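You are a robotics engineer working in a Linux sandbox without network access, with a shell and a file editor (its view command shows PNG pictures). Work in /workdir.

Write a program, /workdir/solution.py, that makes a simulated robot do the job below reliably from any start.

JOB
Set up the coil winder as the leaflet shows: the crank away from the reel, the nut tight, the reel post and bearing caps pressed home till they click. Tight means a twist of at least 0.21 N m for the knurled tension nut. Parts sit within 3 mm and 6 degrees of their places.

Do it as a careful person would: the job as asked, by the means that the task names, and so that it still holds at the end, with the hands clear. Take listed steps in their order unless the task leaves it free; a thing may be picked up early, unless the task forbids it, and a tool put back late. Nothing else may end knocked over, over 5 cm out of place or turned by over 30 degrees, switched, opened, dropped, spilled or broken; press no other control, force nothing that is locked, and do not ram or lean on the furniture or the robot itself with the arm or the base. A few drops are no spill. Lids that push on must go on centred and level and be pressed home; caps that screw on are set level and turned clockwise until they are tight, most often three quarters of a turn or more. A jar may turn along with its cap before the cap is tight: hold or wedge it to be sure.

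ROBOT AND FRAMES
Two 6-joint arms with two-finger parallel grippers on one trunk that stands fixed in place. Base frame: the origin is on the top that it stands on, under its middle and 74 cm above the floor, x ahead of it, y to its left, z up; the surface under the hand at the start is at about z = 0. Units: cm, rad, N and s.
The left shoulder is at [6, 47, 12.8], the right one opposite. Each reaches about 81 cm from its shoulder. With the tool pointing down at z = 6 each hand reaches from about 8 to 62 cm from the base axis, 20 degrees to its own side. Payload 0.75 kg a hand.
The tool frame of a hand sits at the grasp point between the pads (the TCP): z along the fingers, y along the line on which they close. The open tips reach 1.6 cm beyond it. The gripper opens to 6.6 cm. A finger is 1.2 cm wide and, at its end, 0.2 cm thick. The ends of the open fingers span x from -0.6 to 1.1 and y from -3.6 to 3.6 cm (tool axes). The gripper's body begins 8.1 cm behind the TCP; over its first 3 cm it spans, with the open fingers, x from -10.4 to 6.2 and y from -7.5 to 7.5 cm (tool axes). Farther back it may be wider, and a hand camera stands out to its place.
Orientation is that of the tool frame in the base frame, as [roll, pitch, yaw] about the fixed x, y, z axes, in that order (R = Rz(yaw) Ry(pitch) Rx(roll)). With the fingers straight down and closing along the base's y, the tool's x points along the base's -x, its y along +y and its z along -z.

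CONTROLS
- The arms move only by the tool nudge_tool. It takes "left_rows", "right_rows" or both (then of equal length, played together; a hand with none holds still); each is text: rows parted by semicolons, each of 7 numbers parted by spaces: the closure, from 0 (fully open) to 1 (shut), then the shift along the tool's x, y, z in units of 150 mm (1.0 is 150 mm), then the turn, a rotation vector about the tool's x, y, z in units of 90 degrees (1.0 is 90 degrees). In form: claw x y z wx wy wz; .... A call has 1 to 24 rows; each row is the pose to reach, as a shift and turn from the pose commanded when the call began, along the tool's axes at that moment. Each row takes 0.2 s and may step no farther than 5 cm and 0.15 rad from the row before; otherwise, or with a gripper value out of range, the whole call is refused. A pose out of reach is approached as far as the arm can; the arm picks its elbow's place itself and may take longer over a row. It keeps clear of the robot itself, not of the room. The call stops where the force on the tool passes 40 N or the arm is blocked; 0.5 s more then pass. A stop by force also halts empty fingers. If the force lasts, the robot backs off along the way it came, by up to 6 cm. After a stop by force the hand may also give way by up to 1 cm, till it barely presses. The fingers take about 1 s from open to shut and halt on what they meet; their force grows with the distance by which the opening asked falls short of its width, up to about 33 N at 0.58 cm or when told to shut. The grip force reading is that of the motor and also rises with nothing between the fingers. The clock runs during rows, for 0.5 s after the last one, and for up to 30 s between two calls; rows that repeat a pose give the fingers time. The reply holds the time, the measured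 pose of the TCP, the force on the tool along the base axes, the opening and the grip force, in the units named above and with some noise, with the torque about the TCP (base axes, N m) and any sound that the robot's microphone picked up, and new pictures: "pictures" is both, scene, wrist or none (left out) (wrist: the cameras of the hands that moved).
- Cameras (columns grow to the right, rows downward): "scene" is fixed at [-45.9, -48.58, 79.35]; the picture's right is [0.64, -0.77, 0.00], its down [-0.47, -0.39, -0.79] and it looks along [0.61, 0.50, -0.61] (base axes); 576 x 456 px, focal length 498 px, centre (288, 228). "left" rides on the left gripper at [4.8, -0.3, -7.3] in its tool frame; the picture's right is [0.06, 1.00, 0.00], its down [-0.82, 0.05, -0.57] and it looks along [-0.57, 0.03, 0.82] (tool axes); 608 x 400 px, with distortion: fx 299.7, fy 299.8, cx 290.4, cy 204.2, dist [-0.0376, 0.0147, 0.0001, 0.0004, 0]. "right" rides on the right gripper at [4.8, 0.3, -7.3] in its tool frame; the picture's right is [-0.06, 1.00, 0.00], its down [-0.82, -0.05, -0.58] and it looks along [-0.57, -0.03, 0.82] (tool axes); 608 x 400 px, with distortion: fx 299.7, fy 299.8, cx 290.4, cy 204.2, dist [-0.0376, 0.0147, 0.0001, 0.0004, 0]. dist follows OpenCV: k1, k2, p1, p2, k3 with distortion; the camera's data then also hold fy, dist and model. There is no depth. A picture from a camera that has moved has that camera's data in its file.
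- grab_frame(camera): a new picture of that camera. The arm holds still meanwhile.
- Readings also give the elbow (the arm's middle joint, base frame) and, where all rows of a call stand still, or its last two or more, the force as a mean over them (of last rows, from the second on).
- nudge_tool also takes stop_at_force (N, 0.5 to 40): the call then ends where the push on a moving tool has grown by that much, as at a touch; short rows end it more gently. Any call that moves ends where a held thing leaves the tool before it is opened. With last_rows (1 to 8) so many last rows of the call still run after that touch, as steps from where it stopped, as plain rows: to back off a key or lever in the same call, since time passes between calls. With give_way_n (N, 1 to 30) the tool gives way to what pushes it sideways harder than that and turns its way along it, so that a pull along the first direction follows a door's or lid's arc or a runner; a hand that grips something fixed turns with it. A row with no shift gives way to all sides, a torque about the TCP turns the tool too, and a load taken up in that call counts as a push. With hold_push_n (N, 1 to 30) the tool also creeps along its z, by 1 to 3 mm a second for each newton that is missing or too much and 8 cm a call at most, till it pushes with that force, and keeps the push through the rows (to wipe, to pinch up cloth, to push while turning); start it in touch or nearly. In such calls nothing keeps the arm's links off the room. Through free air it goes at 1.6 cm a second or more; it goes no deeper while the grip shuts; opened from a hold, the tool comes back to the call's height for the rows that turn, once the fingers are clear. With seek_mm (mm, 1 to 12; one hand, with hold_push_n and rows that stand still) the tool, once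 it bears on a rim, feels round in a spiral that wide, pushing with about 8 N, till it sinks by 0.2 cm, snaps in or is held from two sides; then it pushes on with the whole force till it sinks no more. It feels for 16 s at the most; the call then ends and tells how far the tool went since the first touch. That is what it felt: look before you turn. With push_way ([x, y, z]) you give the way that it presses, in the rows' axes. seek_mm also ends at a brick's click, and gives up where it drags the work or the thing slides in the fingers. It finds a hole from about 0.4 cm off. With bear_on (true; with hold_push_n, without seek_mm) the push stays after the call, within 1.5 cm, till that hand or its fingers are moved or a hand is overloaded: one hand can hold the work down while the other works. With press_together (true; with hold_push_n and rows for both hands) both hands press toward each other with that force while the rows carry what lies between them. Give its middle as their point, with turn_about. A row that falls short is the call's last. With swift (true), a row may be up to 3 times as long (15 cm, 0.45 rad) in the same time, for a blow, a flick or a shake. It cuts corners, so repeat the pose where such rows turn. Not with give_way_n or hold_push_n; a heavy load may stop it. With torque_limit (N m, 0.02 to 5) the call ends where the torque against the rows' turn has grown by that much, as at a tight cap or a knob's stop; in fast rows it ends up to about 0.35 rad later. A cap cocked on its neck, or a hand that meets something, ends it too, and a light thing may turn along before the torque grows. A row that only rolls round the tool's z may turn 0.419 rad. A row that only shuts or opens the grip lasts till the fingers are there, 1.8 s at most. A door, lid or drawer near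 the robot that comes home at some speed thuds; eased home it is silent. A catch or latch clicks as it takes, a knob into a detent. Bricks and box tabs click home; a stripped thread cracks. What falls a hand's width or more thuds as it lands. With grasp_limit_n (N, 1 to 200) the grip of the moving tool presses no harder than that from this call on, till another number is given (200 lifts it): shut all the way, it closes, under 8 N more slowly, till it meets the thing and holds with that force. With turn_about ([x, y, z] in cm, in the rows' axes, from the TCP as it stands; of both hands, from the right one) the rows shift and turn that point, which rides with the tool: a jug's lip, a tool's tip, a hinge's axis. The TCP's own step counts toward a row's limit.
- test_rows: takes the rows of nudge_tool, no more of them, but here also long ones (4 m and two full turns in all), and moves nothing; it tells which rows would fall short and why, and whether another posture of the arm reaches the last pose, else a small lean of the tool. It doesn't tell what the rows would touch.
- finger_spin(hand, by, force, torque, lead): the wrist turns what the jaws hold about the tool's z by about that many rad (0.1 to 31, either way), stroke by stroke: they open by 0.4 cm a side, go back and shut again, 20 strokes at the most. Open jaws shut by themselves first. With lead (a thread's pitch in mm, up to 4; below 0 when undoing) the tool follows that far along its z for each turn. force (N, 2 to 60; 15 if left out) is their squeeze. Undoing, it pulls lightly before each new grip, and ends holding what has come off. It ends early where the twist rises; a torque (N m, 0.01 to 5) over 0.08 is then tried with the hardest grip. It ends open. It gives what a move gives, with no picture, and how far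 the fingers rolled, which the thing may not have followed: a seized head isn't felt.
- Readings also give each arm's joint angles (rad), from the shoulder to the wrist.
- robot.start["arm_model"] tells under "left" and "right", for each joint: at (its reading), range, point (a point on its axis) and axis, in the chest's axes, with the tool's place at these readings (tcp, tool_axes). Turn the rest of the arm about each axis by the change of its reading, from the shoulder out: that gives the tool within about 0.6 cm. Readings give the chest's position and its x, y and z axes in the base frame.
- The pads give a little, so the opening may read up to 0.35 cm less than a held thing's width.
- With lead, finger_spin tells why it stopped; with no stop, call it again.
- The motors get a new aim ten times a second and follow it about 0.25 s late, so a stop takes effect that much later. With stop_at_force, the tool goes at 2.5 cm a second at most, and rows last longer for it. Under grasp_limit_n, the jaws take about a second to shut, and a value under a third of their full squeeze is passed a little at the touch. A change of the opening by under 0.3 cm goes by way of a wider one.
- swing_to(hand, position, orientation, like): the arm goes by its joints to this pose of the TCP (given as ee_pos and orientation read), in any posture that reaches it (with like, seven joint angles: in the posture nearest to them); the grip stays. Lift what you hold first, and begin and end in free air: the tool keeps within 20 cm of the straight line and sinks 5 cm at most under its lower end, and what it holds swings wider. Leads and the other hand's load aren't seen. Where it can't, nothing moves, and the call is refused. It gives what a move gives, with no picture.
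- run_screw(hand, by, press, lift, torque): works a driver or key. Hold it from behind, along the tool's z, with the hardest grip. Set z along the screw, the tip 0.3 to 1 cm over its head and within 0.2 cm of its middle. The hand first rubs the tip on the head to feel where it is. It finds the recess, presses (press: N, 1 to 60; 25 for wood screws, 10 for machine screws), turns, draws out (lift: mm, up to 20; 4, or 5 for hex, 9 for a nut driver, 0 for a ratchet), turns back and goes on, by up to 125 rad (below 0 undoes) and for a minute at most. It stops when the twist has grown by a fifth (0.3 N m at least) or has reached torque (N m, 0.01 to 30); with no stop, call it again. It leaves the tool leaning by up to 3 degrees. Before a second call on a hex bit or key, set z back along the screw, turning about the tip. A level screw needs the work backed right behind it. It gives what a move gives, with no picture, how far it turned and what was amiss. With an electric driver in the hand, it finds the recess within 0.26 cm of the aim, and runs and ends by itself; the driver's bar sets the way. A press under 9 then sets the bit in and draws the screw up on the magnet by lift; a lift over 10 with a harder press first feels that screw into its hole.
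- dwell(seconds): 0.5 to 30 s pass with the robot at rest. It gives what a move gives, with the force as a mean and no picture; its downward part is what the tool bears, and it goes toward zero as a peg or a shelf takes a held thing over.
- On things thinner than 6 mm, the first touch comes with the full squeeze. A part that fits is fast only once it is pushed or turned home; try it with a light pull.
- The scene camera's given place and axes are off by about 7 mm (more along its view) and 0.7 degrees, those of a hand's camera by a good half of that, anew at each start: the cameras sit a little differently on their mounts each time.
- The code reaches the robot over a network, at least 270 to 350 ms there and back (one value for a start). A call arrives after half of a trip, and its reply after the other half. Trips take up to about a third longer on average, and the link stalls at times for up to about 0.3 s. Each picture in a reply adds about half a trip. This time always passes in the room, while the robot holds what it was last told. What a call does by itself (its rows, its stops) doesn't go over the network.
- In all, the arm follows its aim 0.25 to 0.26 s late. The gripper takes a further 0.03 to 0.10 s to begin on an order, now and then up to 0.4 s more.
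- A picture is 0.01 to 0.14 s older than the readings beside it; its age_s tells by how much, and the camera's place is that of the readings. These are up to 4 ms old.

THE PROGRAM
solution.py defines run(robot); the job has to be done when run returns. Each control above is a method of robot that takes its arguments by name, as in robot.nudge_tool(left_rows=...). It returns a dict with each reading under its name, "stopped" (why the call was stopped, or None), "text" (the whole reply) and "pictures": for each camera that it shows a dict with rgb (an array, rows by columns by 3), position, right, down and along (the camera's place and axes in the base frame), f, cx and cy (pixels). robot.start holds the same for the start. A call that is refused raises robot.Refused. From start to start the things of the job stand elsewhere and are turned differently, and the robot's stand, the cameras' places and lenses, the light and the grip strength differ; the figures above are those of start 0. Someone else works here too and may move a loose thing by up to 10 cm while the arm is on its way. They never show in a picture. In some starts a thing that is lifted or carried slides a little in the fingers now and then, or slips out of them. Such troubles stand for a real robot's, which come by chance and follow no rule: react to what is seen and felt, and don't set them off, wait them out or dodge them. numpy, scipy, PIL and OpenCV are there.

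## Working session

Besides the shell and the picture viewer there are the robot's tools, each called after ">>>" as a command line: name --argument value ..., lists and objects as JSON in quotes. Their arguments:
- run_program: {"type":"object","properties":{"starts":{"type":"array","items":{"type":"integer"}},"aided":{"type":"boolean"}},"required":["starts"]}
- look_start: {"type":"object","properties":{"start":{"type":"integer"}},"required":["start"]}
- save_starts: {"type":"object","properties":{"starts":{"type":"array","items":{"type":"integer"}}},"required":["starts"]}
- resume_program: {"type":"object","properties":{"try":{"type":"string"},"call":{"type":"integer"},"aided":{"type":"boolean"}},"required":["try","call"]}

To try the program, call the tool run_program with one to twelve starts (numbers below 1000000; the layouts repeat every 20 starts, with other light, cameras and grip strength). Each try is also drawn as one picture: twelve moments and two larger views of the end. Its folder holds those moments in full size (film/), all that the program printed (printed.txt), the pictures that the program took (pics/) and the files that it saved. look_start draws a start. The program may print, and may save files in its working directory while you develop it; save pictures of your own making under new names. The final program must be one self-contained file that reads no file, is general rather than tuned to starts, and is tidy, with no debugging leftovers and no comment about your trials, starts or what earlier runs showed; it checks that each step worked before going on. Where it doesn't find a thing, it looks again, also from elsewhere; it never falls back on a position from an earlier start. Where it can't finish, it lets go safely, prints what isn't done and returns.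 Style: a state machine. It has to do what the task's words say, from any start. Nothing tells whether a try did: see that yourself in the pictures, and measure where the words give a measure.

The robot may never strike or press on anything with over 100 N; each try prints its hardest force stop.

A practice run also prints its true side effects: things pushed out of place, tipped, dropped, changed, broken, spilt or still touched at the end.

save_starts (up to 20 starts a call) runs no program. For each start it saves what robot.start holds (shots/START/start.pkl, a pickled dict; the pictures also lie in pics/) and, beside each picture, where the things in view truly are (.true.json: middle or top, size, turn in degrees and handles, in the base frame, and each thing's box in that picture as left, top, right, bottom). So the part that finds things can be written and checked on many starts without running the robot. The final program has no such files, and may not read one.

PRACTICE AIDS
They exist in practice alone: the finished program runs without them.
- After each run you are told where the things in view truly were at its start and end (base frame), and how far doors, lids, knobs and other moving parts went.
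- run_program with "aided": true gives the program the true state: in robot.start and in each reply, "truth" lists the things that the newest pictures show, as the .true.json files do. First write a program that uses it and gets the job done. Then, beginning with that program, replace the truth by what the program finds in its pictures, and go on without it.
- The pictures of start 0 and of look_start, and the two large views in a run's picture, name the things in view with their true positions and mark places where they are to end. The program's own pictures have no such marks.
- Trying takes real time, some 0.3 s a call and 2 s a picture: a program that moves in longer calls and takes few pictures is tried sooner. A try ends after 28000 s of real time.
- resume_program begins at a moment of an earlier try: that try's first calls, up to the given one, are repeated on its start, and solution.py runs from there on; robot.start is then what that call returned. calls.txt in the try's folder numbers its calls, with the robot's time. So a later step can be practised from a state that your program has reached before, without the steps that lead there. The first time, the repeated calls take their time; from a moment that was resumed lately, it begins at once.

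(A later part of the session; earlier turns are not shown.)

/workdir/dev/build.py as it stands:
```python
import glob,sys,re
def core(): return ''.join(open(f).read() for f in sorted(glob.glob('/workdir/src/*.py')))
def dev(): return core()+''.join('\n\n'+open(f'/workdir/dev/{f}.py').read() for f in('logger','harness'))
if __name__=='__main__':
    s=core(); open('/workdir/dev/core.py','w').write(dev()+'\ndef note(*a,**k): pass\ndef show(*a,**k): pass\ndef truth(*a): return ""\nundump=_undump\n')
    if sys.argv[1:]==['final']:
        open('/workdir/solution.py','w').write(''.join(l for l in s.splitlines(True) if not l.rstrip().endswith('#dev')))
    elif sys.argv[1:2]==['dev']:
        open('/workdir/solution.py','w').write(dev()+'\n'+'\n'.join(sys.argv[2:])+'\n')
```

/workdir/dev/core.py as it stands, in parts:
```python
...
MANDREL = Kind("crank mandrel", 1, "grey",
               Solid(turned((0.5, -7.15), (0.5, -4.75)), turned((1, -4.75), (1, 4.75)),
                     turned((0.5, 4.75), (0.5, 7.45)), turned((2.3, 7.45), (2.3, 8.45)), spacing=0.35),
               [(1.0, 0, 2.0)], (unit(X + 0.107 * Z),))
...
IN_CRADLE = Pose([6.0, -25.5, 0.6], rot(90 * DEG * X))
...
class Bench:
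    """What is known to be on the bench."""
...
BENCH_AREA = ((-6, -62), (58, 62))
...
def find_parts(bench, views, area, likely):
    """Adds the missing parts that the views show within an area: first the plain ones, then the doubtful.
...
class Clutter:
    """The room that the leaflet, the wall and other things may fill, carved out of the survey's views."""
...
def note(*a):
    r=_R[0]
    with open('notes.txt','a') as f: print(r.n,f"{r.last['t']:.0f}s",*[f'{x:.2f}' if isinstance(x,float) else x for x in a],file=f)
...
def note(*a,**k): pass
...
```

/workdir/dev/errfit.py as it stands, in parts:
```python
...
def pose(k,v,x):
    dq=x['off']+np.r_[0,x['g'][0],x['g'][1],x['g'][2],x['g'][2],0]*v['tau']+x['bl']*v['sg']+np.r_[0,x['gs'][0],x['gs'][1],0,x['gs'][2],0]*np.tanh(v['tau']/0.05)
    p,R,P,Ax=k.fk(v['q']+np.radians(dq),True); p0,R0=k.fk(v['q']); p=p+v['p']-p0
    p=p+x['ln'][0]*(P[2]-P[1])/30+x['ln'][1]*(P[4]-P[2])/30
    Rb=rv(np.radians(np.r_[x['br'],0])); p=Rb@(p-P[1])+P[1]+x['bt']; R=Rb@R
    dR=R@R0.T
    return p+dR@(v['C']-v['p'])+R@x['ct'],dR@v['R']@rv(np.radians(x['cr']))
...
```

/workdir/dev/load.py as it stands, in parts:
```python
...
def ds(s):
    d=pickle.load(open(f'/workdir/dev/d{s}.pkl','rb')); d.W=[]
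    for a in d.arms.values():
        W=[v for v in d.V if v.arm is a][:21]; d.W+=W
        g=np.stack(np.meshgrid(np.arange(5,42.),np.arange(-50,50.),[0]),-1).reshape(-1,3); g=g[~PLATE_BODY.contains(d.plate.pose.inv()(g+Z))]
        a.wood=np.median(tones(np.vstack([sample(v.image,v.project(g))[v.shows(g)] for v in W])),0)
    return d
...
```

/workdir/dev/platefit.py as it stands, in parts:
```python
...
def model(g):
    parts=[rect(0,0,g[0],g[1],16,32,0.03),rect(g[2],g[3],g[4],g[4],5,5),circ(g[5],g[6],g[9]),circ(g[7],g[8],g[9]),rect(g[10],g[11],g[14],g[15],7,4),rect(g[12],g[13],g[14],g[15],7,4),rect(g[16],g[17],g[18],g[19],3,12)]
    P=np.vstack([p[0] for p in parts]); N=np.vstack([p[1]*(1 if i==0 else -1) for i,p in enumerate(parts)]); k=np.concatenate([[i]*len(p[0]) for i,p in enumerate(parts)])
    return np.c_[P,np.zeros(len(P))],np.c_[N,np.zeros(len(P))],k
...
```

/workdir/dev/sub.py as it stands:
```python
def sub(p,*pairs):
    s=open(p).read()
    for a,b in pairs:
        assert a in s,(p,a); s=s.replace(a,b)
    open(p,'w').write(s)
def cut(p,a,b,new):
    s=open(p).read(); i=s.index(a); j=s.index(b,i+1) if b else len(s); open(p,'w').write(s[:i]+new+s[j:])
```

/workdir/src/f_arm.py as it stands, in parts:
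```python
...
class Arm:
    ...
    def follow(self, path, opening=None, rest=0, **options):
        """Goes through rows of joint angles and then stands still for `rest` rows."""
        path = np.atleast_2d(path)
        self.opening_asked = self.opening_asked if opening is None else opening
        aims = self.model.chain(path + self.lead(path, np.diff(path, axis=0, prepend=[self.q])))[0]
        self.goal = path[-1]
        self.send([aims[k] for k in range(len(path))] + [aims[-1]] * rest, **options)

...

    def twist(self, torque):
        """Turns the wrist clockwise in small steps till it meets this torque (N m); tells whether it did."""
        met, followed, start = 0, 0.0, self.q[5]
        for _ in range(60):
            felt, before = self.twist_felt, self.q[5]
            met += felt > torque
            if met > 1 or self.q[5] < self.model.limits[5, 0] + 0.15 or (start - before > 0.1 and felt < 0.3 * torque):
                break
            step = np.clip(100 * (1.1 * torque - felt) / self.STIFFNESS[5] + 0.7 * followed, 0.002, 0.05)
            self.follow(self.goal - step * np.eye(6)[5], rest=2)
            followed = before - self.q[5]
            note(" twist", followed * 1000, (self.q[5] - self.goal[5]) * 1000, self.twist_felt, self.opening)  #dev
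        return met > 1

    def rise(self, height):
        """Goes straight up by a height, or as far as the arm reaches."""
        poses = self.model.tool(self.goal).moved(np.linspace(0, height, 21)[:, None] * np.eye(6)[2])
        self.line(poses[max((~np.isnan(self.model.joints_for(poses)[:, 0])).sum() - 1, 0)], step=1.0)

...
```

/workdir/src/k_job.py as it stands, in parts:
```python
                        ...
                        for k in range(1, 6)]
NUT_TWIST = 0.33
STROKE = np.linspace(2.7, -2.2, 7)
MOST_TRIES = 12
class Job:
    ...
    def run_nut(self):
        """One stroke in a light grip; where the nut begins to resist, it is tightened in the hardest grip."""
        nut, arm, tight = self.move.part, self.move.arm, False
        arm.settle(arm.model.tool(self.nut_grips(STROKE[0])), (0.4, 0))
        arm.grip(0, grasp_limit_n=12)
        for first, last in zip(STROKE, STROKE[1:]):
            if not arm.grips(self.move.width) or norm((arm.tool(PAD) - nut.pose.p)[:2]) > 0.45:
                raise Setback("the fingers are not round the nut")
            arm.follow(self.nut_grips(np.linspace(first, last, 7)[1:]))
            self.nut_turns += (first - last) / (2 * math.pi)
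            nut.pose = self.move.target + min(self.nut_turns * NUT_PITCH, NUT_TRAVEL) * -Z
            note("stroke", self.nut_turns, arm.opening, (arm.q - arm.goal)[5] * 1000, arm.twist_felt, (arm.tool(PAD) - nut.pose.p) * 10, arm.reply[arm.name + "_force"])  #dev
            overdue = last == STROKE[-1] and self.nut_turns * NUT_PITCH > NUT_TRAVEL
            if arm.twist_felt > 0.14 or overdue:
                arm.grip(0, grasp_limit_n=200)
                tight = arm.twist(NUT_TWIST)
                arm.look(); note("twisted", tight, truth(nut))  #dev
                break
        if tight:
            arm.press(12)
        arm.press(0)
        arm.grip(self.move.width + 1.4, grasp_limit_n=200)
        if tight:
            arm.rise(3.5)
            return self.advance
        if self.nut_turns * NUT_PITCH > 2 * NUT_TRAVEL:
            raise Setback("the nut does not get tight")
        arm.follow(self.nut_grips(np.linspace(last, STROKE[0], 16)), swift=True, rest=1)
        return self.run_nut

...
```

```bash
cd /workdir
cat > /tmp/e.py <<'EOF'
from sub import *
J='/workdir/src/k_job.py'; A='/workdir/src/f_arm.py'
cut(A,'    def twist(self','    def rise(','''    def twist(self, torque):
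        """Turns the wrist clockwise in small steps till it meets this torque (N m); gives the torque felt twice."""
        felt, followed, start = [0.0, self.twist_felt], 0.0, self.q[5]
        while sorted(felt)[-2] < torque and len(felt) < 50 and self.q[5] > self.model.limits[5, 0] + 0.15:
            if start - self.q[5] > (0.1 if max(felt[-2:]) < 0.3 * torque else 0.5):
                break
            step = np.clip(100 * (1.1 * torque - felt[-1]) / self.STIFFNESS[5] + 0.7 * followed, 0.002, 0.05)
            before = self.q[5]
            self.follow(self.goal - step * np.eye(6)[5], rest=2)
            followed = before - self.q[5]
            felt.append(self.twist_felt)
            note(" twist", followed * 1000, (self.q[5] - self.goal[5]) * 1000, self.twist_felt, self.opening)  #dev
        return sorted(felt)[-2]

''')
sub(J,('tight = arm.twist(NUT_TWIST)','tight = arm.twist(NUT_TWIST) > NUT_TIGHT'),('NUT_TWIST = 0.33\n','NUT_TWIST, NUT_TIGHT = 0.35, 0.28\n'))
EOF
./py /tmp/e.py; python3 dev/build.py dev "STOP=lambda j,s:_R[0].last['t']>1600"; cat > /tmp/m.py <<'EOF'
from load import *
import resource
d=ds(22); d.V=None; W=[v for a in d.arms.values() for v in [w for w in d.W if w.arm is a][9:]]; print(resource.getrusage(0).ru_maxrss/1e3); b=Bench(list(d.arms.values())); b.pose=d.plate.pose; t0=time.time(); find_parts(b,W,BENCH_AREA,[(MANDREL,b.pose@IN_CRADLE)]); print(resource.getrusage(0).ru_maxrss/1e3,time.time()-t0); Clutter(b,W);  print(resource.getrusage(0).ru_maxrss/1e3,time.time()-t0)
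EOF
./py /tmp/m.py; free -m
```

```text
140.976
234.756 9.724070072174072
306.104 10.427520990371704
               total        used        free      shared  buff/cache   available
Mem:            3984         380        3508          13         320        3604
Swap:              0           0           0
```

>>> run_program --starts '[0,1,2,3,5,7,10,13,17,19]' --aided true

```text
start 0: the program ran to its end; ended at 418 s after 180 calls; force stops 0; side effects: none; picture: runs/019_start0/film.png
truly, at the start (base frame, cm): winder upright middle [19.3, 17.5, 3.9], turned 133.0 degrees; winder upright middle [36.3, 4.3, 3.9], turned -170.0 degrees; crank mandrel middle [28.1, -34.1, 3.0], turned -90.0 degrees; cork brake disc middle [3.3, 19.4, 0.4], turned 97.0 degrees; copper wire reel middle [19.9, 30.7, 2.0], turned -72.0 degrees; blue collar middle [2.5, 33.7, 0.6], turned -6.0 degrees; guide pin middle [30.0, 6.4, 2.3], turned 25.0 degrees; guide roller middle [33.0, -1.5, 1.0], turned 31.0 degrees; guide pin middle [37.8, -9.1, 2.3], turned 30.0 degrees; guide roller middle [37.0, -32.0, 1.0], turned -85.0 degrees; bearing cap middle [20.6, -28.3, 0.9], turned 30.0 degrees; bearing cap middle [10.3, -5.4, 0.9], turned -73.0 degrees; reel post middle [28.9, 37.3, 4.7], turned 7.0 degrees; knurled tension nut middle [27.8, 31.0, 0.7], turned 154.0 degrees; leaflet middle [52.5, -7.4, 13.3], turned -96.0 degrees; g clamp middle [47.5, 35.0, 1.3], turned 82.0 degrees
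truly, at the end (base frame, cm): winder upright middle [19.3, 17.5, 3.9], turned 133.0 degrees; winder upright middle [36.3, 4.3, 3.9], turned -170.0 degrees; crank mandrel middle [28.1, -34.1, 3.0], turned -90.0 degrees; cork brake disc middle [3.3, 19.4, 0.4], turned 97.0 degrees; copper wire reel middle [19.9, 30.7, 2.0], turned -72.0 degrees; blue collar middle [2.5, 33.7, 0.6], turned -6.0 degrees; guide pin middle [26.4, -10.4, 3.1], turned 123.0 degrees; guide roller middle [26.5, -10.4, 3.4], turned 62.0 degrees; guide pin middle [26.4, -3.4, 3.1], turned 5.0 degrees; guide roller middle [26.4, -3.3, 3.4], turned 91.0 degrees; bearing cap middle [20.6, -28.3, 0.9], turned 30.0 degrees; bearing cap middle [10.3, -5.4, 0.9], turned -73.0 degrees; reel post middle [28.9, 37.3, 4.7], turned 7.0 degrees; knurled tension nut middle [27.8, 31.0, 0.7], turned 154.0 degrees; g clamp middle [47.5, 35.0, 1.3], turned 82.0 degrees; yellow bead pack middle [49.5, 51.5, 1.8], turned 5.0 degrees
Setback in state choose: the left arm has no clear way
Setback in state choose: the left arm has no clear way
Setback in state choose: the left arm has no clear way
Setback in state choose: the left arm has no clear way
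Setback in state choose: the left arm has no clear way
Setback in state choose: the left arm has no clear way
Not done: reel post, cork brake disc, copper wire reel, blue collar, knurled tension nut, winder upright, winder upright, crank mandrel, bearing cap, bearing cap

start 1: the program ran to its end; ended at 1093 s after 535 calls; force stops 0; side effects: none; picture: runs/019_start1/film.png
truly, at the start (base frame, cm): winder upright middle [31.0, 46.9, 3.9], turned -32.0 degrees; crank mandrel middle [33.1, -29.1, 3.0], turned -90.0 degrees; cork brake disc middle [13.7, -6.4, 0.4], turned -9.0 degrees; copper wire reel middle [30.5, 36.3, 2.0], turned 107.0 degrees; blue collar middle [48.0, 24.5, 0.6], turned -104.0 degrees; guide pin middle [16.3, 0.0, 2.3], turned 164.0 degrees; guide roller middle [40.2, -16.7, 1.0], turned -150.0 degrees; guide roller middle [11.4, -19.5, 1.0], turned -110.0 degrees; bearing cap middle [37.6, -9.6, 0.9], turned 82.0 degrees; bearing cap middle [22.5, -43.8, 0.9], turned -58.0 degrees; reel post middle [36.3, 11.0, 4.7], turned -110.0 degrees; knurled tension nut middle [3.7, 33.5, 0.7], turned 10.0 degrees; leaflet middle [55.9, -5.7, 13.3], turned -97.0 degrees; g clamp middle [52.5, 40.0, 1.3], turned 82.0 degrees; grey felt pack middle [62.0, 27.0, 1.8], turned -93.0 degrees
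truly, at the end (base frame, cm): winder upright middle [23.6, -1.0, 4.7], turned -90.0 degrees; winder upright middle [23.6, -12.4, 4.7], turned -90.0 degrees; crank mandrel middle [23.7, -8.3, 7.7], turned -90.0 degrees; copper wire reel middle [28.8, 8.6, 5.6], turned 98.0 degrees; blue collar middle [28.8, 8.6, 8.2], turned -69.0 degrees; guide roller middle [31.4, -5.4, 3.4], turned 129.0 degrees; guide pin middle [31.4, 1.6, 3.1], turned 137.0 degrees; guide roller middle [31.4, 1.6, 3.4], turned 102.0 degrees; bearing cap middle [37.6, -9.6, 0.9], turned 82.0 degrees; bearing cap middle [22.5, -43.8, 0.9], turned -58.0 degrees; knurled tension nut middle [28.8, 8.6, 9.5], turned 27.0 degrees; g clamp middle [52.5, 40.0, 1.3], turned 82.0 degrees; yellow bead pack middle [54.5, 56.5, 1.8], turned 5.0 degrees; adjustable spanner middle [54.5, -44.0, 0.8], turned -98.0 degrees; red hook pack middle [62.2, 39.0, 1.8], turned -88.0 degrees; copper elbow middle [52.5, -60.0, 1.3], turned -50.0 degrees
Setback in state pick: the fingers did not get round the bearing cap
Setback in state pick: the fingers did not get round the bearing cap
Setback in state pick: the fingers did not get round the bearing cap
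Setback in state pick: the fingers did not get round the bearing cap
Not done: bearing cap, bearing cap

start 2: the program ran to its end; ended at 1252 s after 635 calls; force stops 0; side effects: none; picture: runs/019_start2/film.png
truly, at the start (base frame, cm): winder upright middle [43.9, 38.4, 0.8], turned -34.0 degrees; winder upright middle [27.8, 55.7, 3.9], turned 15.0 degrees; crank mandrel middle [33.1, -19.1, 3.0], turned -90.0 degrees; cork brake disc middle [17.8, 24.4, 0.4], turned 106.0 degrees; copper wire reel middle [6.6, 8.5, 2.0], turned -19.0 degrees; blue collar middle [26.8, 46.3, 0.6], turned 107.0 degrees; guide pin middle [12.5, 22.9, 2.3], turned 20.0 degrees; guide roller middle [21.5, -30.2, 1.0], turned -53.0 degrees; guide pin middle [11.5, 34.6, 0.6], turned 11.0 degrees; guide roller middle [11.8, -9.0, 1.0], turned -133.0 degrees; bearing cap middle [40.4, -28.6, 0.9], turned -32.0 degrees; bearing cap middle [37.2, 6.6, 0.9], turned -79.0 degrees; reel post middle [24.7, 35.8, 4.7], turned 17.0 degrees; knurled tension nut middle [36.1, 23.5, 0.7], turned 27.0 degrees; copper elbow middle [52.5, -50.0, 1.3], turned -50.0 degrees; adjustable spanner middle [54.5, -34.0, 0.8], turned -98.0 degrees
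truly, at the end (base frame, cm): winder upright middle [23.6, -2.4, 4.7], turned -90.0 degrees; winder upright middle [23.6, 9.0, 4.7], turned -90.0 degrees; crank mandrel middle [23.6, 1.7, 7.7], turned -90.0 degrees; copper wire reel middle [28.8, 18.6, 5.6], turned -91.0 degrees; blue collar middle [28.8, 18.6, 8.2], turned -18.0 degrees; guide pin middle [31.4, 11.6, 3.1], turned -16.0 degrees; guide roller middle [31.4, 4.6, 3.4], turned 160.0 degrees; guide pin middle [31.4, 4.6, 3.1], turned 33.0 degrees; guide roller middle [31.4, 11.5, 3.4], turned 172.0 degrees; bearing cap middle [23.6, 9.0, 8.7], turned 90.0 degrees; bearing cap middle [23.6, -2.4, 8.7], turned -90.0 degrees; knurled tension nut middle [28.8, 18.6, 9.5], turned -106.0 degrees; copper elbow middle [52.5, -50.0, 1.3], turned -50.0 degrees; g clamp middle [52.5, 50.0, 1.3], turned 82.0 degrees; adjustable spanner middle [54.5, -34.0, 0.8], turned -98.0 degrees; grey felt pack middle [62.0, 37.0, 1.8], turned -93.0 degrees
The coil winder is set up.

start 3: the program ran to its end; ended at 1090 s after 513 calls; force stops 0; side effects: none; picture: runs/019_start3/film.png
truly, at the start (base frame, cm): winder upright middle [13.4, 3.8, 3.9], turned 144.0 degrees; winder upright middle [40.0, 7.5, 3.9], turned 118.0 degrees; crank mandrel middle [33.1, -29.1, 3.0], turned -90.0 degrees; cork brake disc middle [29.7, 42.3, 0.4], turned -63.0 degrees; copper wire reel middle [10.6, 17.2, 2.0], turned -166.0 degrees; blue collar middle [6.9, 29.5, 0.6], turned 109.0 degrees; guide pin middle [37.0, 3.4, 2.3], turned -38.0 degrees; guide roller middle [10.8, -5.4, 1.0], turned -13.0 degrees; guide pin middle [25.3, 15.9, 2.3], turned 148.0 degrees; guide roller middle [22.7, -31.5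, 1.0], turned 64.0 degrees; bearing cap middle [10.2, -30.8, 0.9], turned 54.0 degrees; bearing cap middle [38.4, -5.5, 0.9], turned 72.0 degrees; reel post middle [18.4, 18.7, 4.7], turned 83.0 degrees; knurled tension nut middle [50.2, 25.1, 0.7], turned 55.0 degrees; leaflet middle [56.7, -6.5, 13.3], turned -93.0 degrees; g clamp middle [52.5, 40.0, 1.3], turned 82.0 degrees
truly, at the end (base frame, cm): winder upright middle [23.6, -1.0, 4.7], turned 90.0 degrees; winder upright middle [40.0, 7.5, 3.9], turned 118.0 degrees; crank mandrel middle [33.1, -29.1, 3.0], turned -90.0 degrees; cork brake disc middle [28.8, 8.6, 3.2], turned -114.0 degrees; copper wire reel middle [28.8, 8.6, 5.6], turned -144.0 degrees; blue collar middle [28.8, 8.6, 8.2], turned 137.0 degrees; guide pin middle [31.4, -5.4, 3.1], turned -116.0 degrees; guide roller middle [31.4, 1.5, 3.4], turned -10.0 degrees; guide pin middle [31.4, 1.6, 3.1], turned -175.0 degrees; guide roller middle [31.4, -5.3, 3.4], turned 76.0 degrees; bearing cap middle [10.2, -30.8, 0.9], turned 54.0 degrees; bearing cap middle [38.4, -5.5, 0.9], turned 72.0 degrees; reel post middle [28.8, 8.6, 5.6], turned 89.0 degrees; knurled tension nut middle [28.8, 8.6, 9.5], turned 93.0 degrees; g clamp middle [52.5, 40.0, 1.3], turned 82.0 degrees; adjustable spanner middle [54.5, -44.0, 0.8], turned -98.0 degrees
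No way was found to take the winder upright; looking again.
No way was found to take the winder upright; looking again.
No way was found to take the winder upright; looking again.
Not done: winder upright, crank mandrel, bearing cap, bearing cap

start 5: the program ran to its end; ended at 319 s after 114 calls; force stops 0; side effects: none; picture: runs/019_start5/film.png
truly, at the start (base frame, cm): winder upright middle [36.5, 10.5, 3.9], turned 163.0 degrees; winder upright middle [39.4, 3.7, 3.9], turned -147.0 degrees; crank mandrel middle [33.1, -29.1, 3.0], turned -90.0 degrees; cork brake disc middle [16.7, 35.5, 0.4], turned -68.0 degrees; copper wire reel middle [39.8, 34.2, 2.0], turned -44.0 degrees; blue collar middle [7.4, 23.7, 0.6], turned -147.0 degrees; guide pin middle [13.5, 35.4, 2.3], turned 99.0 degrees; guide roller middle [21.8, -24.3, 1.0], turned -172.0 degrees; guide pin middle [33.3, 39.4, 2.3], turned -5.0 degrees; bearing cap middle [26.7, -46.1, 0.9], turned -150.0 degrees; bearing cap middle [16.8, -33.4, 0.9], turned 105.0 degrees; reel post middle [13.9, 8.8, 4.7], turned -40.0 degrees; knurled tension nut middle [8.8, 17.7, 0.7], turned 7.0 degrees; adjustable spanner middle [54.5, -44.0, 0.8], turned -98.0 degrees; copper elbow middle [52.5, -60.0, 1.3], turned -50.0 degrees; g clamp middle [52.5, 40.0, 1.3], turned 82.0 degrees
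truly, at the end (base frame, cm): winder upright middle [36.5, 10.5, 3.9], turned 163.0 degrees; winder upright middle [39.4, 3.7, 3.9], turned -147.0 degrees; crank mandrel middle [33.1, -29.1, 3.0], turned -90.0 degrees; cork brake disc middle [16.7, 35.5, 0.4], turned -68.0 degrees; copper wire reel middle [39.8, 34.2, 2.0], turned -44.0 degrees; blue collar middle [7.4, 23.7, 0.6], turned -147.0 degrees; guide pin middle [13.5, 35.4, 2.3], turned 99.0 degrees; guide roller middle [21.8, -24.3, 1.0], turned -172.0 degrees; guide pin middle [31.4, 1.6, 3.1], turned -56.0 degrees; bearing cap middle [26.7, -46.1, 0.9], turned -150.0 degrees; bearing cap middle [16.8, -33.4, 0.9], turned 105.0 degrees; reel post middle [13.9, 8.8, 4.7], turned -40.0 degrees; knurled tension nut middle [8.8, 17.7, 0.7], turned 7.0 degrees; g clamp middle [52.5, 40.0, 1.3], turned 82.0 degrees; adjustable spanner middle [54.5, -44.0, 0.8], turned -98.0 degrees; yellow bead pack middle [54.5, 56.5, 1.8], turned 5.0 degrees
Setback in state pick: the fingers did not get round the guide pin
Setback in state pick: the fingers did not get round the guide pin
Setback in state pick: the fingers did not get round the guide pin
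Not done: guide pin, guide roller, guide roller, reel post, cork brake disc, copper wire reel, blue collar, knurled tension nut, winder upright, winder upright, crank mandrel, bearing cap, bearing cap

start 7: the program ran to its end; ended at 1208 s after 606 calls; force stops 0; side effects: none; picture: runs/019_start7/film.png
truly, at the start (base frame, cm): winder upright middle [23.5, 23.9, 3.9], turned -149.0 degrees; winder upright middle [42.2, 26.6, 3.9], turned 137.0 degrees; crank mandrel middle [33.1, -29.1, 3.0], turned -90.0 degrees; cork brake disc middle [20.7, 18.1, 0.4], turned 168.0 degrees; copper wire reel middle [37.0, 45.3, 2.0], turned 102.0 degrees; blue collar middle [17.3, 28.1, 0.6], turned -1.0 degrees; guide pin middle [34.7, 38.7, 2.3], turned -71.0 degrees; guide roller middle [16.3, -30.6, 1.0], turned 80.0 degrees; guide pin middle [22.9, 34.6, 2.3], turned -64.0 degrees; guide roller middle [39.2, -19.9, 1.0], turned -102.0 degrees; bearing cap middle [38.9, -11.8, 0.9], turned 85.0 degrees; bearing cap middle [39.4, -1.3, 0.9], turned -113.0 degrees; reel post middle [38.0, 14.0, 4.7], turned 48.0 degrees; knurled tension nut middle [23.2, 45.7, 0.7], turned 127.0 degrees; leaflet middle [54.5, -3.5, 13.3], turned -92.0 degrees; g clamp middle [52.5, 40.0, 1.3], turned 82.0 degrees
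truly, at the end (base frame, cm): winder upright middle [23.6, -1.0, 4.7], turned -90.0 degrees; winder upright middle [42.2, 26.6, 3.9], turned 137.0 degrees; crank mandrel middle [33.1, -29.1, 3.0], turned -90.0 degrees; copper wire reel middle [28.8, 8.6, 5.6], turned 47.0 degrees; blue collar middle [28.8, 8.6, 8.2], turned -25.0 degrees; guide roller middle [31.4, 1.6, 3.4], turned -134.0 degrees; guide roller middle [31.4, -5.4, 3.4], turned 128.0 degrees; bearing cap middle [38.9, -11.8, 0.9], turned 85.0 degrees; bearing cap middle [39.4, -1.3, 0.9], turned -113.0 degrees; knurled tension nut middle [28.8, 8.6, 9.5], turned 34.0 degrees; g clamp middle [52.5, 40.0, 1.3], turned 82.0 degrees; adjustable spanner middle [54.5, -44.0, 0.8], turned -98.0 degrees; yellow bead pack middle [54.5, 56.5, 1.8], turned 5.0 degrees; copper elbow middle [52.5, -60.0, 1.3], turned -50.0 degrees; red hook pack middle [62.2, 39.0, 1.8], turned -88.0 degrees; grey felt pack middle [62.0, 27.0, 1.8], turned -93.0 degrees
Setback in state insert: the reel post did not go into its seat
No way was found to take the winder upright; looking again.
Not done: winder upright, crank mandrel, bearing cap, bearing cap

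start 10: the program ran to its end; ended at 446 s after 203 calls; force stops 0; side effects: none; picture: runs/019_start10/film.png
truly, at the start (base frame, cm): winder upright middle [22.0, 20.8, 2.0], turned -179.0 degrees; winder upright middle [13.4, 17.4, 3.9], turned 48.0 degrees; crank mandrel middle [33.1, -29.1, 3.0], turned -90.0 degrees; cork brake disc middle [12.6, -1.7, 0.4], turned -103.0 degrees; copper wire reel middle [25.2, 34.4, 2.0], turned 84.0 degrees; blue collar middle [9.1, 33.1, 0.6], turned 97.0 degrees; guide pin middle [3.8, 29.7, 2.3], turned -32.0 degrees; guide roller middle [24.3, -51.9, 1.0], turned -47.0 degrees; guide pin middle [6.9, -2.4, 2.3], turned -151.0 degrees; guide roller middle [36.9, -15.4, 1.0], turned 43.0 degrees; bearing cap middle [12.4, -13.3, 0.9], turned 59.0 degrees; bearing cap middle [41.5, -36.2, 0.9], turned 123.0 degrees; reel post middle [22.4, 43.7, 4.7], turned -25.0 degrees; knurled tension nut middle [38.4, 44.6, 0.7], turned 176.0 degrees; adjustable spanner middle [54.5, -44.0, 0.8], turned -98.0 degrees; copper elbow middle [52.5, -60.0, 1.3], turned -50.0 degrees
truly, at the end (base frame, cm): winder upright middle [22.0, 20.8, 2.0], turned -179.0 degrees; winder upright middle [13.4, 17.4, 3.9], turned 48.0 degrees; crank mandrel middle [33.1, -29.1, 3.0], turned -90.0 degrees; cork brake disc middle [12.6, -1.7, 0.4], turned -103.0 degrees; copper wire reel middle [25.2, 34.4, 2.0], turned 84.0 degrees; blue collar middle [9.1, 33.1, 0.6], turned 97.0 degrees; guide pin middle [31.4, 1.6, 3.1], turned 86.0 degrees; guide roller middle [31.4, 1.6, 3.4], turned 164.0 degrees; guide pin middle [31.4, -5.4, 3.1], turned 107.0 degrees; guide roller middle [31.4, -5.4, 3.4], turned -73.0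 degrees; bearing cap middle [12.4, -13.3, 0.9], turned 59.0 degrees; bearing cap middle [41.5, -36.2, 0.9], turned 123.0 degrees; reel post middle [22.4, 43.7, 4.7], turned -25.0 degrees; knurled tension nut middle [38.4, 44.6, 0.7], turned 176.0 degrees; g clamp middle [52.5, 40.0, 1.3], turned 82.0 degrees; adjustable spanner middle [54.5, -44.0, 0.8], turned -98.0 degrees
Setback in state insert: a pose is out of the right arm's reach
Setback in state choose: the left arm has no clear way
Setback in state choose: the left arm has no clear way
Setback in state choose: the left arm has no clear way
Setback in state choose: the left arm has no clear way
Setback in state choose: the left arm has no clear way
Setback in state choose: the left arm has no clear way
Not done: reel post, cork brake disc, copper wire reel, blue collar, knurled tension nut, winder upright, winder upright, crank mandrel, bearing cap, bearing cap

start 13: the program ran to its end; ended at 343 s after 147 calls; force stops 0; side effects: none; picture: runs/019_start13/film.png
truly, at the start (base frame, cm): winder upright middle [40.4, 8.7, 3.9], turned -96.0 degrees; winder upright middle [40.9, 14.7, 2.0], turned 10.0 degrees; crank mandrel middle [33.1, -24.1, 3.0], turned -90.0 degrees; cork brake disc middle [17.6, 30.1, 0.4], turned 74.0 degrees; copper wire reel middle [23.8, 39.7, 2.0], turned 102.0 degrees; blue collar middle [40.3, 44.6, 0.6], turned 86.0 degrees; guide pin middle [43.6, 30.3, 0.6], turned -86.0 degrees; guide roller middle [34.5, -38.8, 1.0], turned 165.0 degrees; guide pin middle [22.1, 18.6, 2.3], turned 50.0 degrees; guide roller middle [15.6, -12.9, 1.0], turned 158.0 degrees; bearing cap middle [21.9, -17.9, 0.9], turned 84.0 degrees; bearing cap middle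 [16.3, -28.8, 0.9], turned 158.0 degrees; reel post middle [16.3, 21.7, 4.7], turned 4.0 degrees; knurled tension nut middle [30.3, 49.0, 0.7], turned -92.0 degrees; copper elbow middle [52.5, -55.0, 1.3], turned -50.0 degrees; adjustable spanner middle [54.5, -39.0, 0.8], turned -98.0 degrees
truly, at the end (base frame, cm): winder upright middle [40.4, 8.7, 3.9], turned -96.0 degrees; winder upright middle [40.9, 14.7, 2.0], turned 10.0 degrees; crank mandrel middle [33.1, -24.1, 3.0], turned -90.0 degrees; cork brake disc middle [17.6, 30.1, 0.4], turned 74.0 degrees; copper wire reel middle [23.8, 39.7, 2.0], turned 102.0 degrees; blue collar middle [40.3, 44.6, 0.6], turned 86.0 degrees; guide pin middle [31.4, -0.4, 3.1], turned 84.0 degrees; guide roller middle [34.5, -38.8, 1.0], turned 165.0 degrees; guide pin middle [31.4, 6.6, 3.1], turned 44.0 degrees; guide roller middle [15.6, -12.9, 1.0], turned 158.0 degrees; bearing cap middle [21.9, -17.9, 0.9], turned 84.0 degrees; bearing cap middle [16.3, -28.8, 0.9], turned 158.0 degrees; reel post middle [16.3, 21.7, 4.7], turned 4.0 degrees; knurled tension nut middle [30.3, 49.0, 0.7], turned -92.0 degrees; g clamp middle [52.5, 45.0, 1.3], turned 82.0 degrees; adjustable spanner middle [54.5, -39.0, 0.8], turned -98.0 degrees
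Setback in state insert: a pose is out of the left arm's reach
Setback in state insert: a pose is out of the left arm's reach
Setback in state insert: a pose is out of the left arm's reach
Setback in state insert: a pose is out of the left arm's reach
Setback in state insert: a pose is out of the left arm's reach
Setback in state insert: a pose is out of the left arm's reach
Setback in state insert: a pose is out of the left arm's reach
Setback in state insert: a pose is out of the left arm's reach
Setback in state insert: a pose is out of the left arm's reach
Setback in state insert: a pose is out of the left arm's reach
Setback in state insert: a pose is out of the left arm's reach
Setback in state insert: a pose is out of the left arm's reach
Not done: guide pin, guide roller, guide roller, reel post, cork brake disc, copper wire reel, blue collar, knurled tension nut, winder upright, winder upright, crank mandrel, bearing cap, bearing cap

start 17: the program ran to its end; ended at 574 s after 218 calls; force stops 0; side effects: none; picture: runs/019_start17/film.png
truly, at the start (base frame, cm): winder upright middle [38.4, -0.9, 3.9], turned -89.0 degrees; winder upright middle [13.4, 17.7, 3.9], turned 157.0 degrees; crank mandrel middle [33.1, -29.1, 3.0], turned -90.0 degrees; cork brake disc middle [8.7, -2.9, 0.4], turned -15.0 degrees; copper wire reel middle [23.5, 31.2, 2.0], turned 84.0 degrees; blue collar middle [33.2, 40.7, 0.6], turned -141.0 degrees; guide pin middle [14.5, 27.7, 2.3], turned -115.0 degrees; guide roller middle [36.5, -14.3, 1.0], turned 155.0 degrees; guide roller middle [10.6, -22.6, 1.0], turned 19.0 degrees; bearing cap middle [24.1, -35.8, 0.9], turned 127.0 degrees; bearing cap middle [33.0, -46.3, 0.9], turned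 -9.0 degrees; reel post middle [41.6, -3.5, 1.1], turned 67.0 degrees; knurled tension nut middle [39.5, 9.8, 0.7], turned 66.0 degrees; leaflet middle [56.8, -5.2, 13.3], turned -84.0 degrees; grey felt pack middle [62.0, 27.0, 1.8], turned -93.0 degrees; adjustable spanner middle [54.5, -44.0, 0.8], turned -98.0 degrees
truly, at the end (base frame, cm): winder upright middle [13.9, -9.3, 3.9], turned 70.0 degrees; winder upright middle [13.4, 17.7, 3.9], turned 157.0 degrees; crank mandrel middle [33.1, -29.1, 3.0], turned -90.0 degrees; cork brake disc middle [8.7, -2.9, 0.4], turned -15.0 degrees; copper wire reel middle [23.5, 31.2, 2.0], turned 84.0 degrees; blue collar middle [33.2, 40.7, 0.6], turned -141.0 degrees; guide pin middle [31.4, 1.6, 3.1], turned -101.0 degrees; guide roller middle [31.4, -5.5, 3.4], turned -146.0 degrees; guide pin middle [31.4, -5.4, 3.1], turned 178.0 degrees; guide roller middle [31.4, 1.7, 3.4], turned -131.0 degrees; bearing cap middle [24.1, -35.8, 0.9], turned 127.0 degrees; bearing cap middle [33.0, -46.3, 0.9], turned -9.0 degrees; reel post middle [41.6, -3.5, 1.1], turned 67.0 degrees; knurled tension nut middle [39.5, 9.8, 0.7], turned 66.0 degrees; g clamp middle [52.5, 40.0, 1.3], turned 82.0 degrees; adjustable spanner middle [54.5, -44.0, 0.8], turned -98.0 degrees
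No way was found to take the reel post; looking again.
No way was found to take the reel post; looking again.
No way was found to take the reel post; looking again.
No way was found to take the reel post; looking again.
No way was found to take the reel post; looking again.
No way was found to take the reel post; looking again.
Not done: reel post, cork brake disc, copper wire reel, blue collar, knurled tension nut, winder upright, winder upright, crank mandrel, bearing cap, bearing cap

start 19: the program ran to its end; ended at 841 s after 400 calls; force stops 0; side effects: none; picture: runs/019_start19/film.png
truly, at the start (base frame, cm): winder upright middle [5.4, 16.0, 3.9], turned -67.0 degrees; winder upright middle [34.3, -5.0, 3.9], turned -104.0 degrees; crank mandrel middle [28.1, -29.1, 3.0], turned -90.0 degrees; cork brake disc middle [7.7, -7.3, 0.4], turned 21.0 degrees; copper wire reel middle [24.1, 39.1, 2.0], turned -14.0 degrees; blue collar middle [13.5, 34.8, 0.6], turned 54.0 degrees; guide pin middle [11.0, 16.7, 2.3], turned 110.0 degrees; guide roller middle [10.0, -13.9, 1.0], turned 51.0 degrees; guide pin middle [46.2, 25.7, 2.3], turned -143.0 degrees; guide roller middle [2.4, -20.2, 1.0], turned 22.0 degrees; bearing cap middle [8.5, 5.1, 0.9], turned 56.0 degrees; bearing cap middle [33.2, -11.9, 0.9], turned -57.0 degrees; reel post middle [33.7, 8.8, 4.7], turned 160.0 degrees; knurled tension nut middle [2.1, 25.7, 0.7], turned 106.0 degrees; leaflet middle [48.6, -0.3, 13.3], turned -89.0 degrees; grey felt pack middle [57.0, 27.0, 1.8], turned -93.0 degrees
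truly, at the end (base frame, cm): winder upright middle [5.4, 16.0, 3.9], turned -67.0 degrees; winder upright middle [34.3, -5.0, 3.9], turned -104.0 degrees; crank mandrel middle [28.1, -29.1, 3.0], turned -90.0 degrees; copper wire reel middle [23.8, 8.6, 5.6], turned -56.0 degrees; blue collar middle [13.5, 34.8, 0.6], turned 54.0 degrees; guide pin middle [26.4, 1.6, 3.1], turned 39.0 degrees; guide roller middle [26.4, -5.5, 3.4], turned 138.0 degrees; guide pin middle [26.4, -5.4, 3.1], turned -110.0 degrees; guide roller middle [26.4, 1.6, 3.4], turned -80.0 degrees; bearing cap middle [8.5, 5.1, 0.9], turned 56.0 degrees; bearing cap middle [33.2, -11.9, 0.9], turned -57.0 degrees; reel post middle [23.8, 8.6, 5.6], turned 179.0 degrees; knurled tension nut middle [2.1, 25.7, 0.7], turned 106.0 degrees; adjustable spanner middle [49.5, -44.0, 0.8], turned -98.0 degrees; g clamp middle [47.5, 40.0, 1.3], turned 82.0 degrees; copper elbow middle [47.5, -60.0, 1.3], turned -50.0 degrees
Setback in state insert: the reel post did not go into its seat
Setback in state carry: the left arm stopped: stopped in row 9 (left hand): the held thing left the tool; the commanded pose is now the measured one
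Setback in state pick: the fingers did not get round the blue collar
Setback in state pick: the fingers did not get round the blue collar
Setback in state pick: the fingers did not get round the blue collar
Setback in state pick: the fingers did not get round the blue collar
Not done: blue collar, knurled tension nut, winder upright, winder upright, crank mandrel, bearing cap, bearing cap
```

```bash
cd /workdir; sort -k4 -n /tmp/mem.log | tail -1; cat > n <<'EOF'
#!/bin/sh
# n RUN FROM TO [grep -v pattern]
awk -v a=$2 -v b=$3 '$1>=a && $1<=b' /workdir/runs/$1/notes.txt | grep -v " > ${4:+\|$4}" | sed 's/  */ /g; s/\[ /[/g; s/ \]/]/g' | cut -c1-${W:-170}
EOF
chmod +x n; for s in 0 1 2 3 5 7 10 13 17 19; do echo "-- $s"; grep -h "== plan\|expected" runs/019_start$s/notes.txt | sed 's/  */ /g; s/\[ /[/g; s/ \]/]/g' | awk '/== plan/{n=$6=="brake"||$6=="wire"||$6=="tension"?$7:$6; f=1; next} f{printf "%s %.0f,%.0f,%.0f %s L%.0f; ", n,substr($4,3),$5,$6,$8,$10; f=0} END{print ""}'; done
```

```text
15:32:38 Mem: 3984 2192 1481 13 538 1792 4.08 3.68 1.60 2/177 4305
-- 0
pin -2,-1,0 t0 L0; pin -2,-2,-2 t1 L20; roller -2,-2,0 t1 L0; roller -1,-1,1 t0 L0; 
-- 1
pin 4,2,0 t0 L0; pin 4,1,-1 t1 L0; roller 4,0,-0 t1 L0; roller 4,0,1 t0 L0; post 4,1,-2 t0 L0; disc 4,0,-0 t1 L1; reel 4,1,0 t0 L1; collar 5,0,0 t0 L0; nut 4,1,0 t0 L10; upright 5,1,0 t0 L0; upright 5,2,0 t0 L20; mandrel 5,-8,0 t8 L0; 
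-- 2
pin 0,0,0 t1 L0; pin 0,-0,-0 t1 L55; roller 0,-0,-1 t0 L0; roller 0,0,-0 t0 L10; post -2,1,1 t0 L0; disc -1,0,0 t0 L0; reel -1,1,-1 t0 L10; collar -1,0,0 t0 L0; nut -2,1,-0 t0 L0; upright -1,-1,-0 t1 L0; upright 1,-2,0 t90 L0; upright 1,0,0 t1 L54; mandrel -0,-8,-1 t8 L0; cap 0,-1,0 t0 L20; cap 1,-2,1 t0 L0; cap 1,-2,0 t0 L1; 
-- 3
pin -2,-3,1 t0 L0; pin -2,-2,-1 t0 L10; roller -1,-2,1 t0 L0; roller -2,-2,0 t0 L0; post -1,-3,0 t0 L0; disc -1,-3,-0 t0 L0; reel -2,-2,0 t0 L0; collar -1,-3,-0 t0 L0; nut -2,-3,-0 t0 L0; upright -1,-2,0 t0 L0; 
-- 5
pin 1,-3,1 t1 L0; 
-- 7
pin 4,-2,-1 t0 L0; pin 3,-1,0 t0 L10; roller 3,-2,0 t0 L0; roller 3,-1,0 t0 L0; post 3,-1,0 t0 L0; post 4,-1,0 t1 L1; disc 4,-2,0 t0 L0; reel 4,-2,-0 t1 L0; collar 4,-1,-0 t0 L0; nut 3,-1,0 t1 L0; upright 4,-1,-1 t0 L0; 
-- 10
pin 2,3,0 t0 L10; pin 2,3,0 t0 L35; roller 1,3,0 t0 L0; roller 2,4,-0 t0 L0; 
-- 13
pin -8,4,0 t0 L0; pin -8,4,-6 t179 L54; 
-- 17
pin -0,-4,0 t0 L0; pin -1,-3,1 t0 L10; roller 0,-5,0 t0 L0; roller -1,-4,1 t0 L0; upright -1,-3,-0 t1 L10; 
-- 19
pin -7,5,0 t0 L0; pin -5,4,1 t1 L20; roller -6,4,0 t0 L0; roller -5,5,-0 t0 L0; post -8,5,1 t0 L0; post -8,4,-0 t1 L1; disc -8,4,-0 t0 L10; reel -7,4,1 t0 L0; 
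```

```bash
cd /workdir && echo S19; ./n 019_start19 140 400 "has\|twist\|stroke\|plate \|settled\|found\|between\|closed" | head -75; echo S13; ./n 019_start13 74 100 "has\|found"; echo S5; ./n 019_start5 72 90 "has\|found"
```

```text
S19
148 348s sunk -0.08 [-0.17 -0.42 -0.82 -0.01 -0.13 -0.11] [-3.6, -6.1, 8.6] 0
149 349s pressed [0.12 0. -0.83 0.06 -0.28 -0.11] [2.3, 3.8, 5.6] 0
153 355s check 0.82 74 [-0.02 -0.17 -1.16 1.08 -0.45 0.] T[-5.68 3.46 0.] y138.0 t0
158 376s foot [0.62, 0.62, 0.36, 0.35, 0.32, 0.44, 0.38, 0.39, 0.59] [-18.4, -19.9, -1.9, -0.6, 29.0, 32.6, -44.0, -34.0, -20.1] 95
158 376s == plan reel post left -1.17 1.20 2.80 lean 0.02 0.00 True [24.58 8.19 0.9]
159 384s look 0.79 208 [0.57 -0.77 -0. 0.01 -0.01 -0.] T[-7.91 6.04 0.66] y160.0 t0
169 398s expected T[-8.2 4.56 1.15] y179.0 t0 lean 0.46 [-0. 0.01 -1.] 1.06
169 398s held [0.41 0.63 0.76 0.42 0.47 0.45 0.37 0.36 0.34] [0.47 0.44 -0.04 -0.18 0.74 -0.06]
175 404s sunk 1.45 [-0.09 -1.63 14.48 -0.18 -0.14 -0.08] [0.9, -1.4, 9.8] 0
185 417s sunk 1.41 [0.03 -0.83 14.12 -0.29 0.05 0.06] [1.5, -5.6, 8.8] 0
195 430s sunk 1.42 [-0.36 0.06 14.2 -0.26 -0.1 0.09] [-3.3, 7.3, 6.9] 0
200 438s expected T[-9.02 5.29 1.15] y179.0 t1 lean 0.51 [0. -0.01 -1.] 1.06
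200 438s held [0.45 0.53 0.71 0.45 0.49 0.44 0.42 0.3 0.33] [1.73 -0.29 -0.5 0.25 1.49 -0.05]
206 445s sunk 1.46 [0.78 -1.74 14.55 -0.57 -0.17 -0.1] [2.8, -5.0, 9.4] 0
216 458s sunk 1.46 [0.6 -1.35 14.63 -0.52 -0.1 -0.12] [2.6, -4.0, 11.7] 0
226 471s sunk 1.42 [0.51 -0.39 14.17 -0.35 -0.38 0.1] [1.1, -2.1, 10.0] 0
230 478s SETBACK insert the reel post did not go into its seat
232 481s expected T[-8.6 5.54 1.08] y169.0 t6 lean 2.00 [0.02 -0.03 -1.] 1.06
232 481s held [0.43 0.43 0.51 0.51 0.41 0.38 0.35 0.41 0.36] [2.3 0.38 -0.36 -0.52 0.27 0.07]
237 487s set down 0.07
244 510s foot [0.74, 0.71, 0.37, 0.34, 0.43, 0.28, 0.37, 0.4, 0.74] [-12.1, -12.1, 17.2, 18.6, 20.7, -39.9, -31.7, -25.0, -11.8] 96
244 510s == plan reel post left -1.19 1.20 2.80 lean 0.01 0.00 True [24.58 8.19 0.9]
245 518s look 0.80 208 [-0.54 -0.17 -0.01 -0.01 -0. -0.] T[-7.51 3.29 -1.33] y168.0 t0
255 531s expected T[-7.77 4. -0.14] y179.0 t1 lean 0.71 [-0. 0.01 -1.] 1.11
255 531s held [0.36 0.61 0.73 0.64 0.44 0.48 0.41 0.39 0.29] [-0.17 0.67 0.72 -0.47 0.2 -0.01]
266 542s HEARD snap
267 543s sunk 0.01 [0.88 0.23 0.07 -0.08 -0.05 0.18] [1.9, -3.4, 12.4] 1
268 545s pressed [0.93 0.12 0.07 -0.08 -0.05 0.18] [-2.0, 2.9, 0.6] 1
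268 545s pressed [0.93 0.12 0.07 -0.08 -0.05 0.18] [-2.0, 2.9, 0.6] 1
272 551s check 0.88 186 [0.33 -0.13 -1.7 0.59 0.26 0.05] T[-7.78 4.09 0.] y179.0 t0
272 551s == plan cork brake disc left 1.41 4.40 6.00 lean 9.99 10.00 True [24.58 8.19 2.8]
273 560s look 0.61 120 [0.46 -0.3 -0.01 -0. -0. 0.] T[-6.08 1.87 0.03] y21.0 t0
283 576s expected T[-8.04 4.39 -0.34] y-52.0 t0 lean 9.87 [-0.06 0.16 -0.99] 4.27
283 576s held [0.44 0.65 0.78 0.7 0.69 0.39 0.37 0.3 0.06] [0.27 0.11 0.53 -0.1 -0.27 -0.04]
301 597s sunk -0.04 [0.58 0.13 -0.42 0.11 0.06 0.03] [1.5, -2.7, 14.2] 0
302 598s pressed [0.56 0.06 -0.4 0.11 0.06 0.03] [-5.0, 7.2, 8.1] 0
306 606s check 0.81 98 [0.31 -0.08 -0.45 -1.71 -0.4 0.08] T[-7.78 4.09 0.] y-52.0 t0
306 606s == plan copper wire reel left -1.12 5.60 6.60 lean 0.01 0.00 True [24.58 8.19 3.6]
307 612s look 0.72 204 [-0.04 -0.19 0.03 0. 0.01 -0.] T[-12.14 3.91 -0.04] y-14.0 t0
317 626s SETBACK carry the left arm stopped: stopped in row 9 (left hand): the held thing left the tool; the commanded pose is now the measured one
317 626s lose copper wire reel [32.66 26.25 13.05]
329 667s == plan copper wire reel left -1.12 5.60 6.60 lean 0.01 0.00 True [24.58 8.19 3.6]
330 673s look 0.75 202 [-0.5 0.25 0.01 0. 0. -0.] T[-12.21 4.02 -0.06] y-4.0 t0
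340 689s expected T[-7.22 3.66 0.92] y-56.0 t0 lean 0.44 [-0. 0.01 -1.] 5.37
340 689s held [0.72 0.7 0.85 0.7 0.45 0.33 0.27 0.23 0.15] [-0.02 -0.02 -0.64 0.1 0.24 0.04]
355 707s sunk 0.01 [-0.04 -0.02 0.08 0.01 -0.01 0.13] [0.3, -0.6, 11.8] 0
356 708s pressed [0.07 0.09 0.08 0.01 -0.01 0.13] [-0.5, 0.0, 3.3] 0
360 716s check 0.85 205 [-0.28 0.08 0.1 0.85 0.36 0.08] T[-7.78 4.09 0.] y-56.0 t0
360 716s == plan blue collar left 2.17 3.20 4.80 lean 0.00 0.00 True [24.58 8.19 7.6]
361 722s look 0.77 82 [0.5 -0.5 -0. 0. -0. -0.] T[-12.22 2.78 0.02] y54.0 t0
364 726s lose blue collar [14.72 34.52 0.6]
364 726s SETBACK pick the fingers did not get round the blue collar
377 774s == plan blue collar left 2.15 3.20 4.80 lean 0.00 0.00 True [24.58 8.19 7.6]
379 784s look 0.76 83 [-0.66 1.11 -0.01 0. -0. 0.] T[-11.21 1.65 0.01] y54.0 t0
381 787s lose blue collar [14.62 34.63 0.6]
381 787s SETBACK pick the fingers did not get round the blue collar
385 798s == plan blue collar left 2.15 3.20 4.80 lean 0.00 0.00 True [24.58 8.19 7.6]
387 808s look 0.72 82 [0.77 -0.05 -0. 0. -0. -0.] T[-12.45 3.08 0.01] y54.0 t0
389 811s lose blue collar [14.75 34.49 0.6]
389 811s SETBACK pick the fingers did not get round the blue collar
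393 822s == plan blue collar left 2.15 3.20 4.80 lean 0.00 0.00 True [24.58 8.19 7.6]
395 832s look 0.69 82 [0.31 0.02 -0. 0. -0. -0.] T[-12.1 2.95 0.01] y54.0 t0
397 835s lose blue collar [14.71 34.51 0.6]
397 835s SETBACK pick the fingers did not get round the blue collar
S13
77 223s sunk -0.02 [0.52 -0.8 -0.23 -0.41 -0.17 -0.47] [3.2, -5.6, 12.0] 0
78 224s pressed [0.76 -0.96 -0.26 -0.36 -0.14 -0.53] [-4.1, 6.2, 5.1] 0
82 230s check 0.79 64 [0.04 0.04 -0.19 -0.41 -0.46 0.07] T[-8.36 4.36 0.] y44.0 t0
82 230s == plan guide pin left 4.26 1.20 2.80 lean 35.00 55.00 True [32.16 -0.84 0.8]
84 240s look 0.80 50 [-5.23 -0.72 -0. 0. -0. -0.18] T[-6.01 5.41 -0.02] y-86.0 t90
90 247s between 0.75 44 [-0.47 -0. -0. -0. 0. 0.09] T[-6.01 5.41 -0.02] y-86.0 t90
92 250s closed 1.07 31.80 [-0.13 -1.03 0.21 -0.27 -0.15 -0.28]
95 260s expected T[-8.13 3.87 -5.51] y87.0 t179 lean 54.42 [0.8 0.13 -0.58] 1.07
95 260s held [0.74 0.74 0.21 0.13 0.11 0.14 0.09 0.13 0.01] [-1.73 0.58 -3.72 -0.07 0.16 -0.1]
95 260s plate 1.00 26 [-0.68 -0.56 -0. -0. 0. 0.02]
99 264s settled [0.37 -1.1 3.94 -0.33 -0.3 -0.27]
100 265s sunk 2.24 [0.3 -1.35 22.38 -0.29 -0.63 -0.31] [-1.8, -0.6, 10.0] 0
S5
74 199s lose guide pin [12.88 35.75 2.3]
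74 199s SETBACK pick the fingers did not get round the guide pin
83 229s == plan guide pin left 0.52 1.20 2.80 lean 10.00 10.00 True [31.33 -5.08 0.8]
85 237s look 0.87 90 [0.59 -0.65 -0. 0. -0. 0.] T[4.42 -1.46 0.01] y99.0 t0
```

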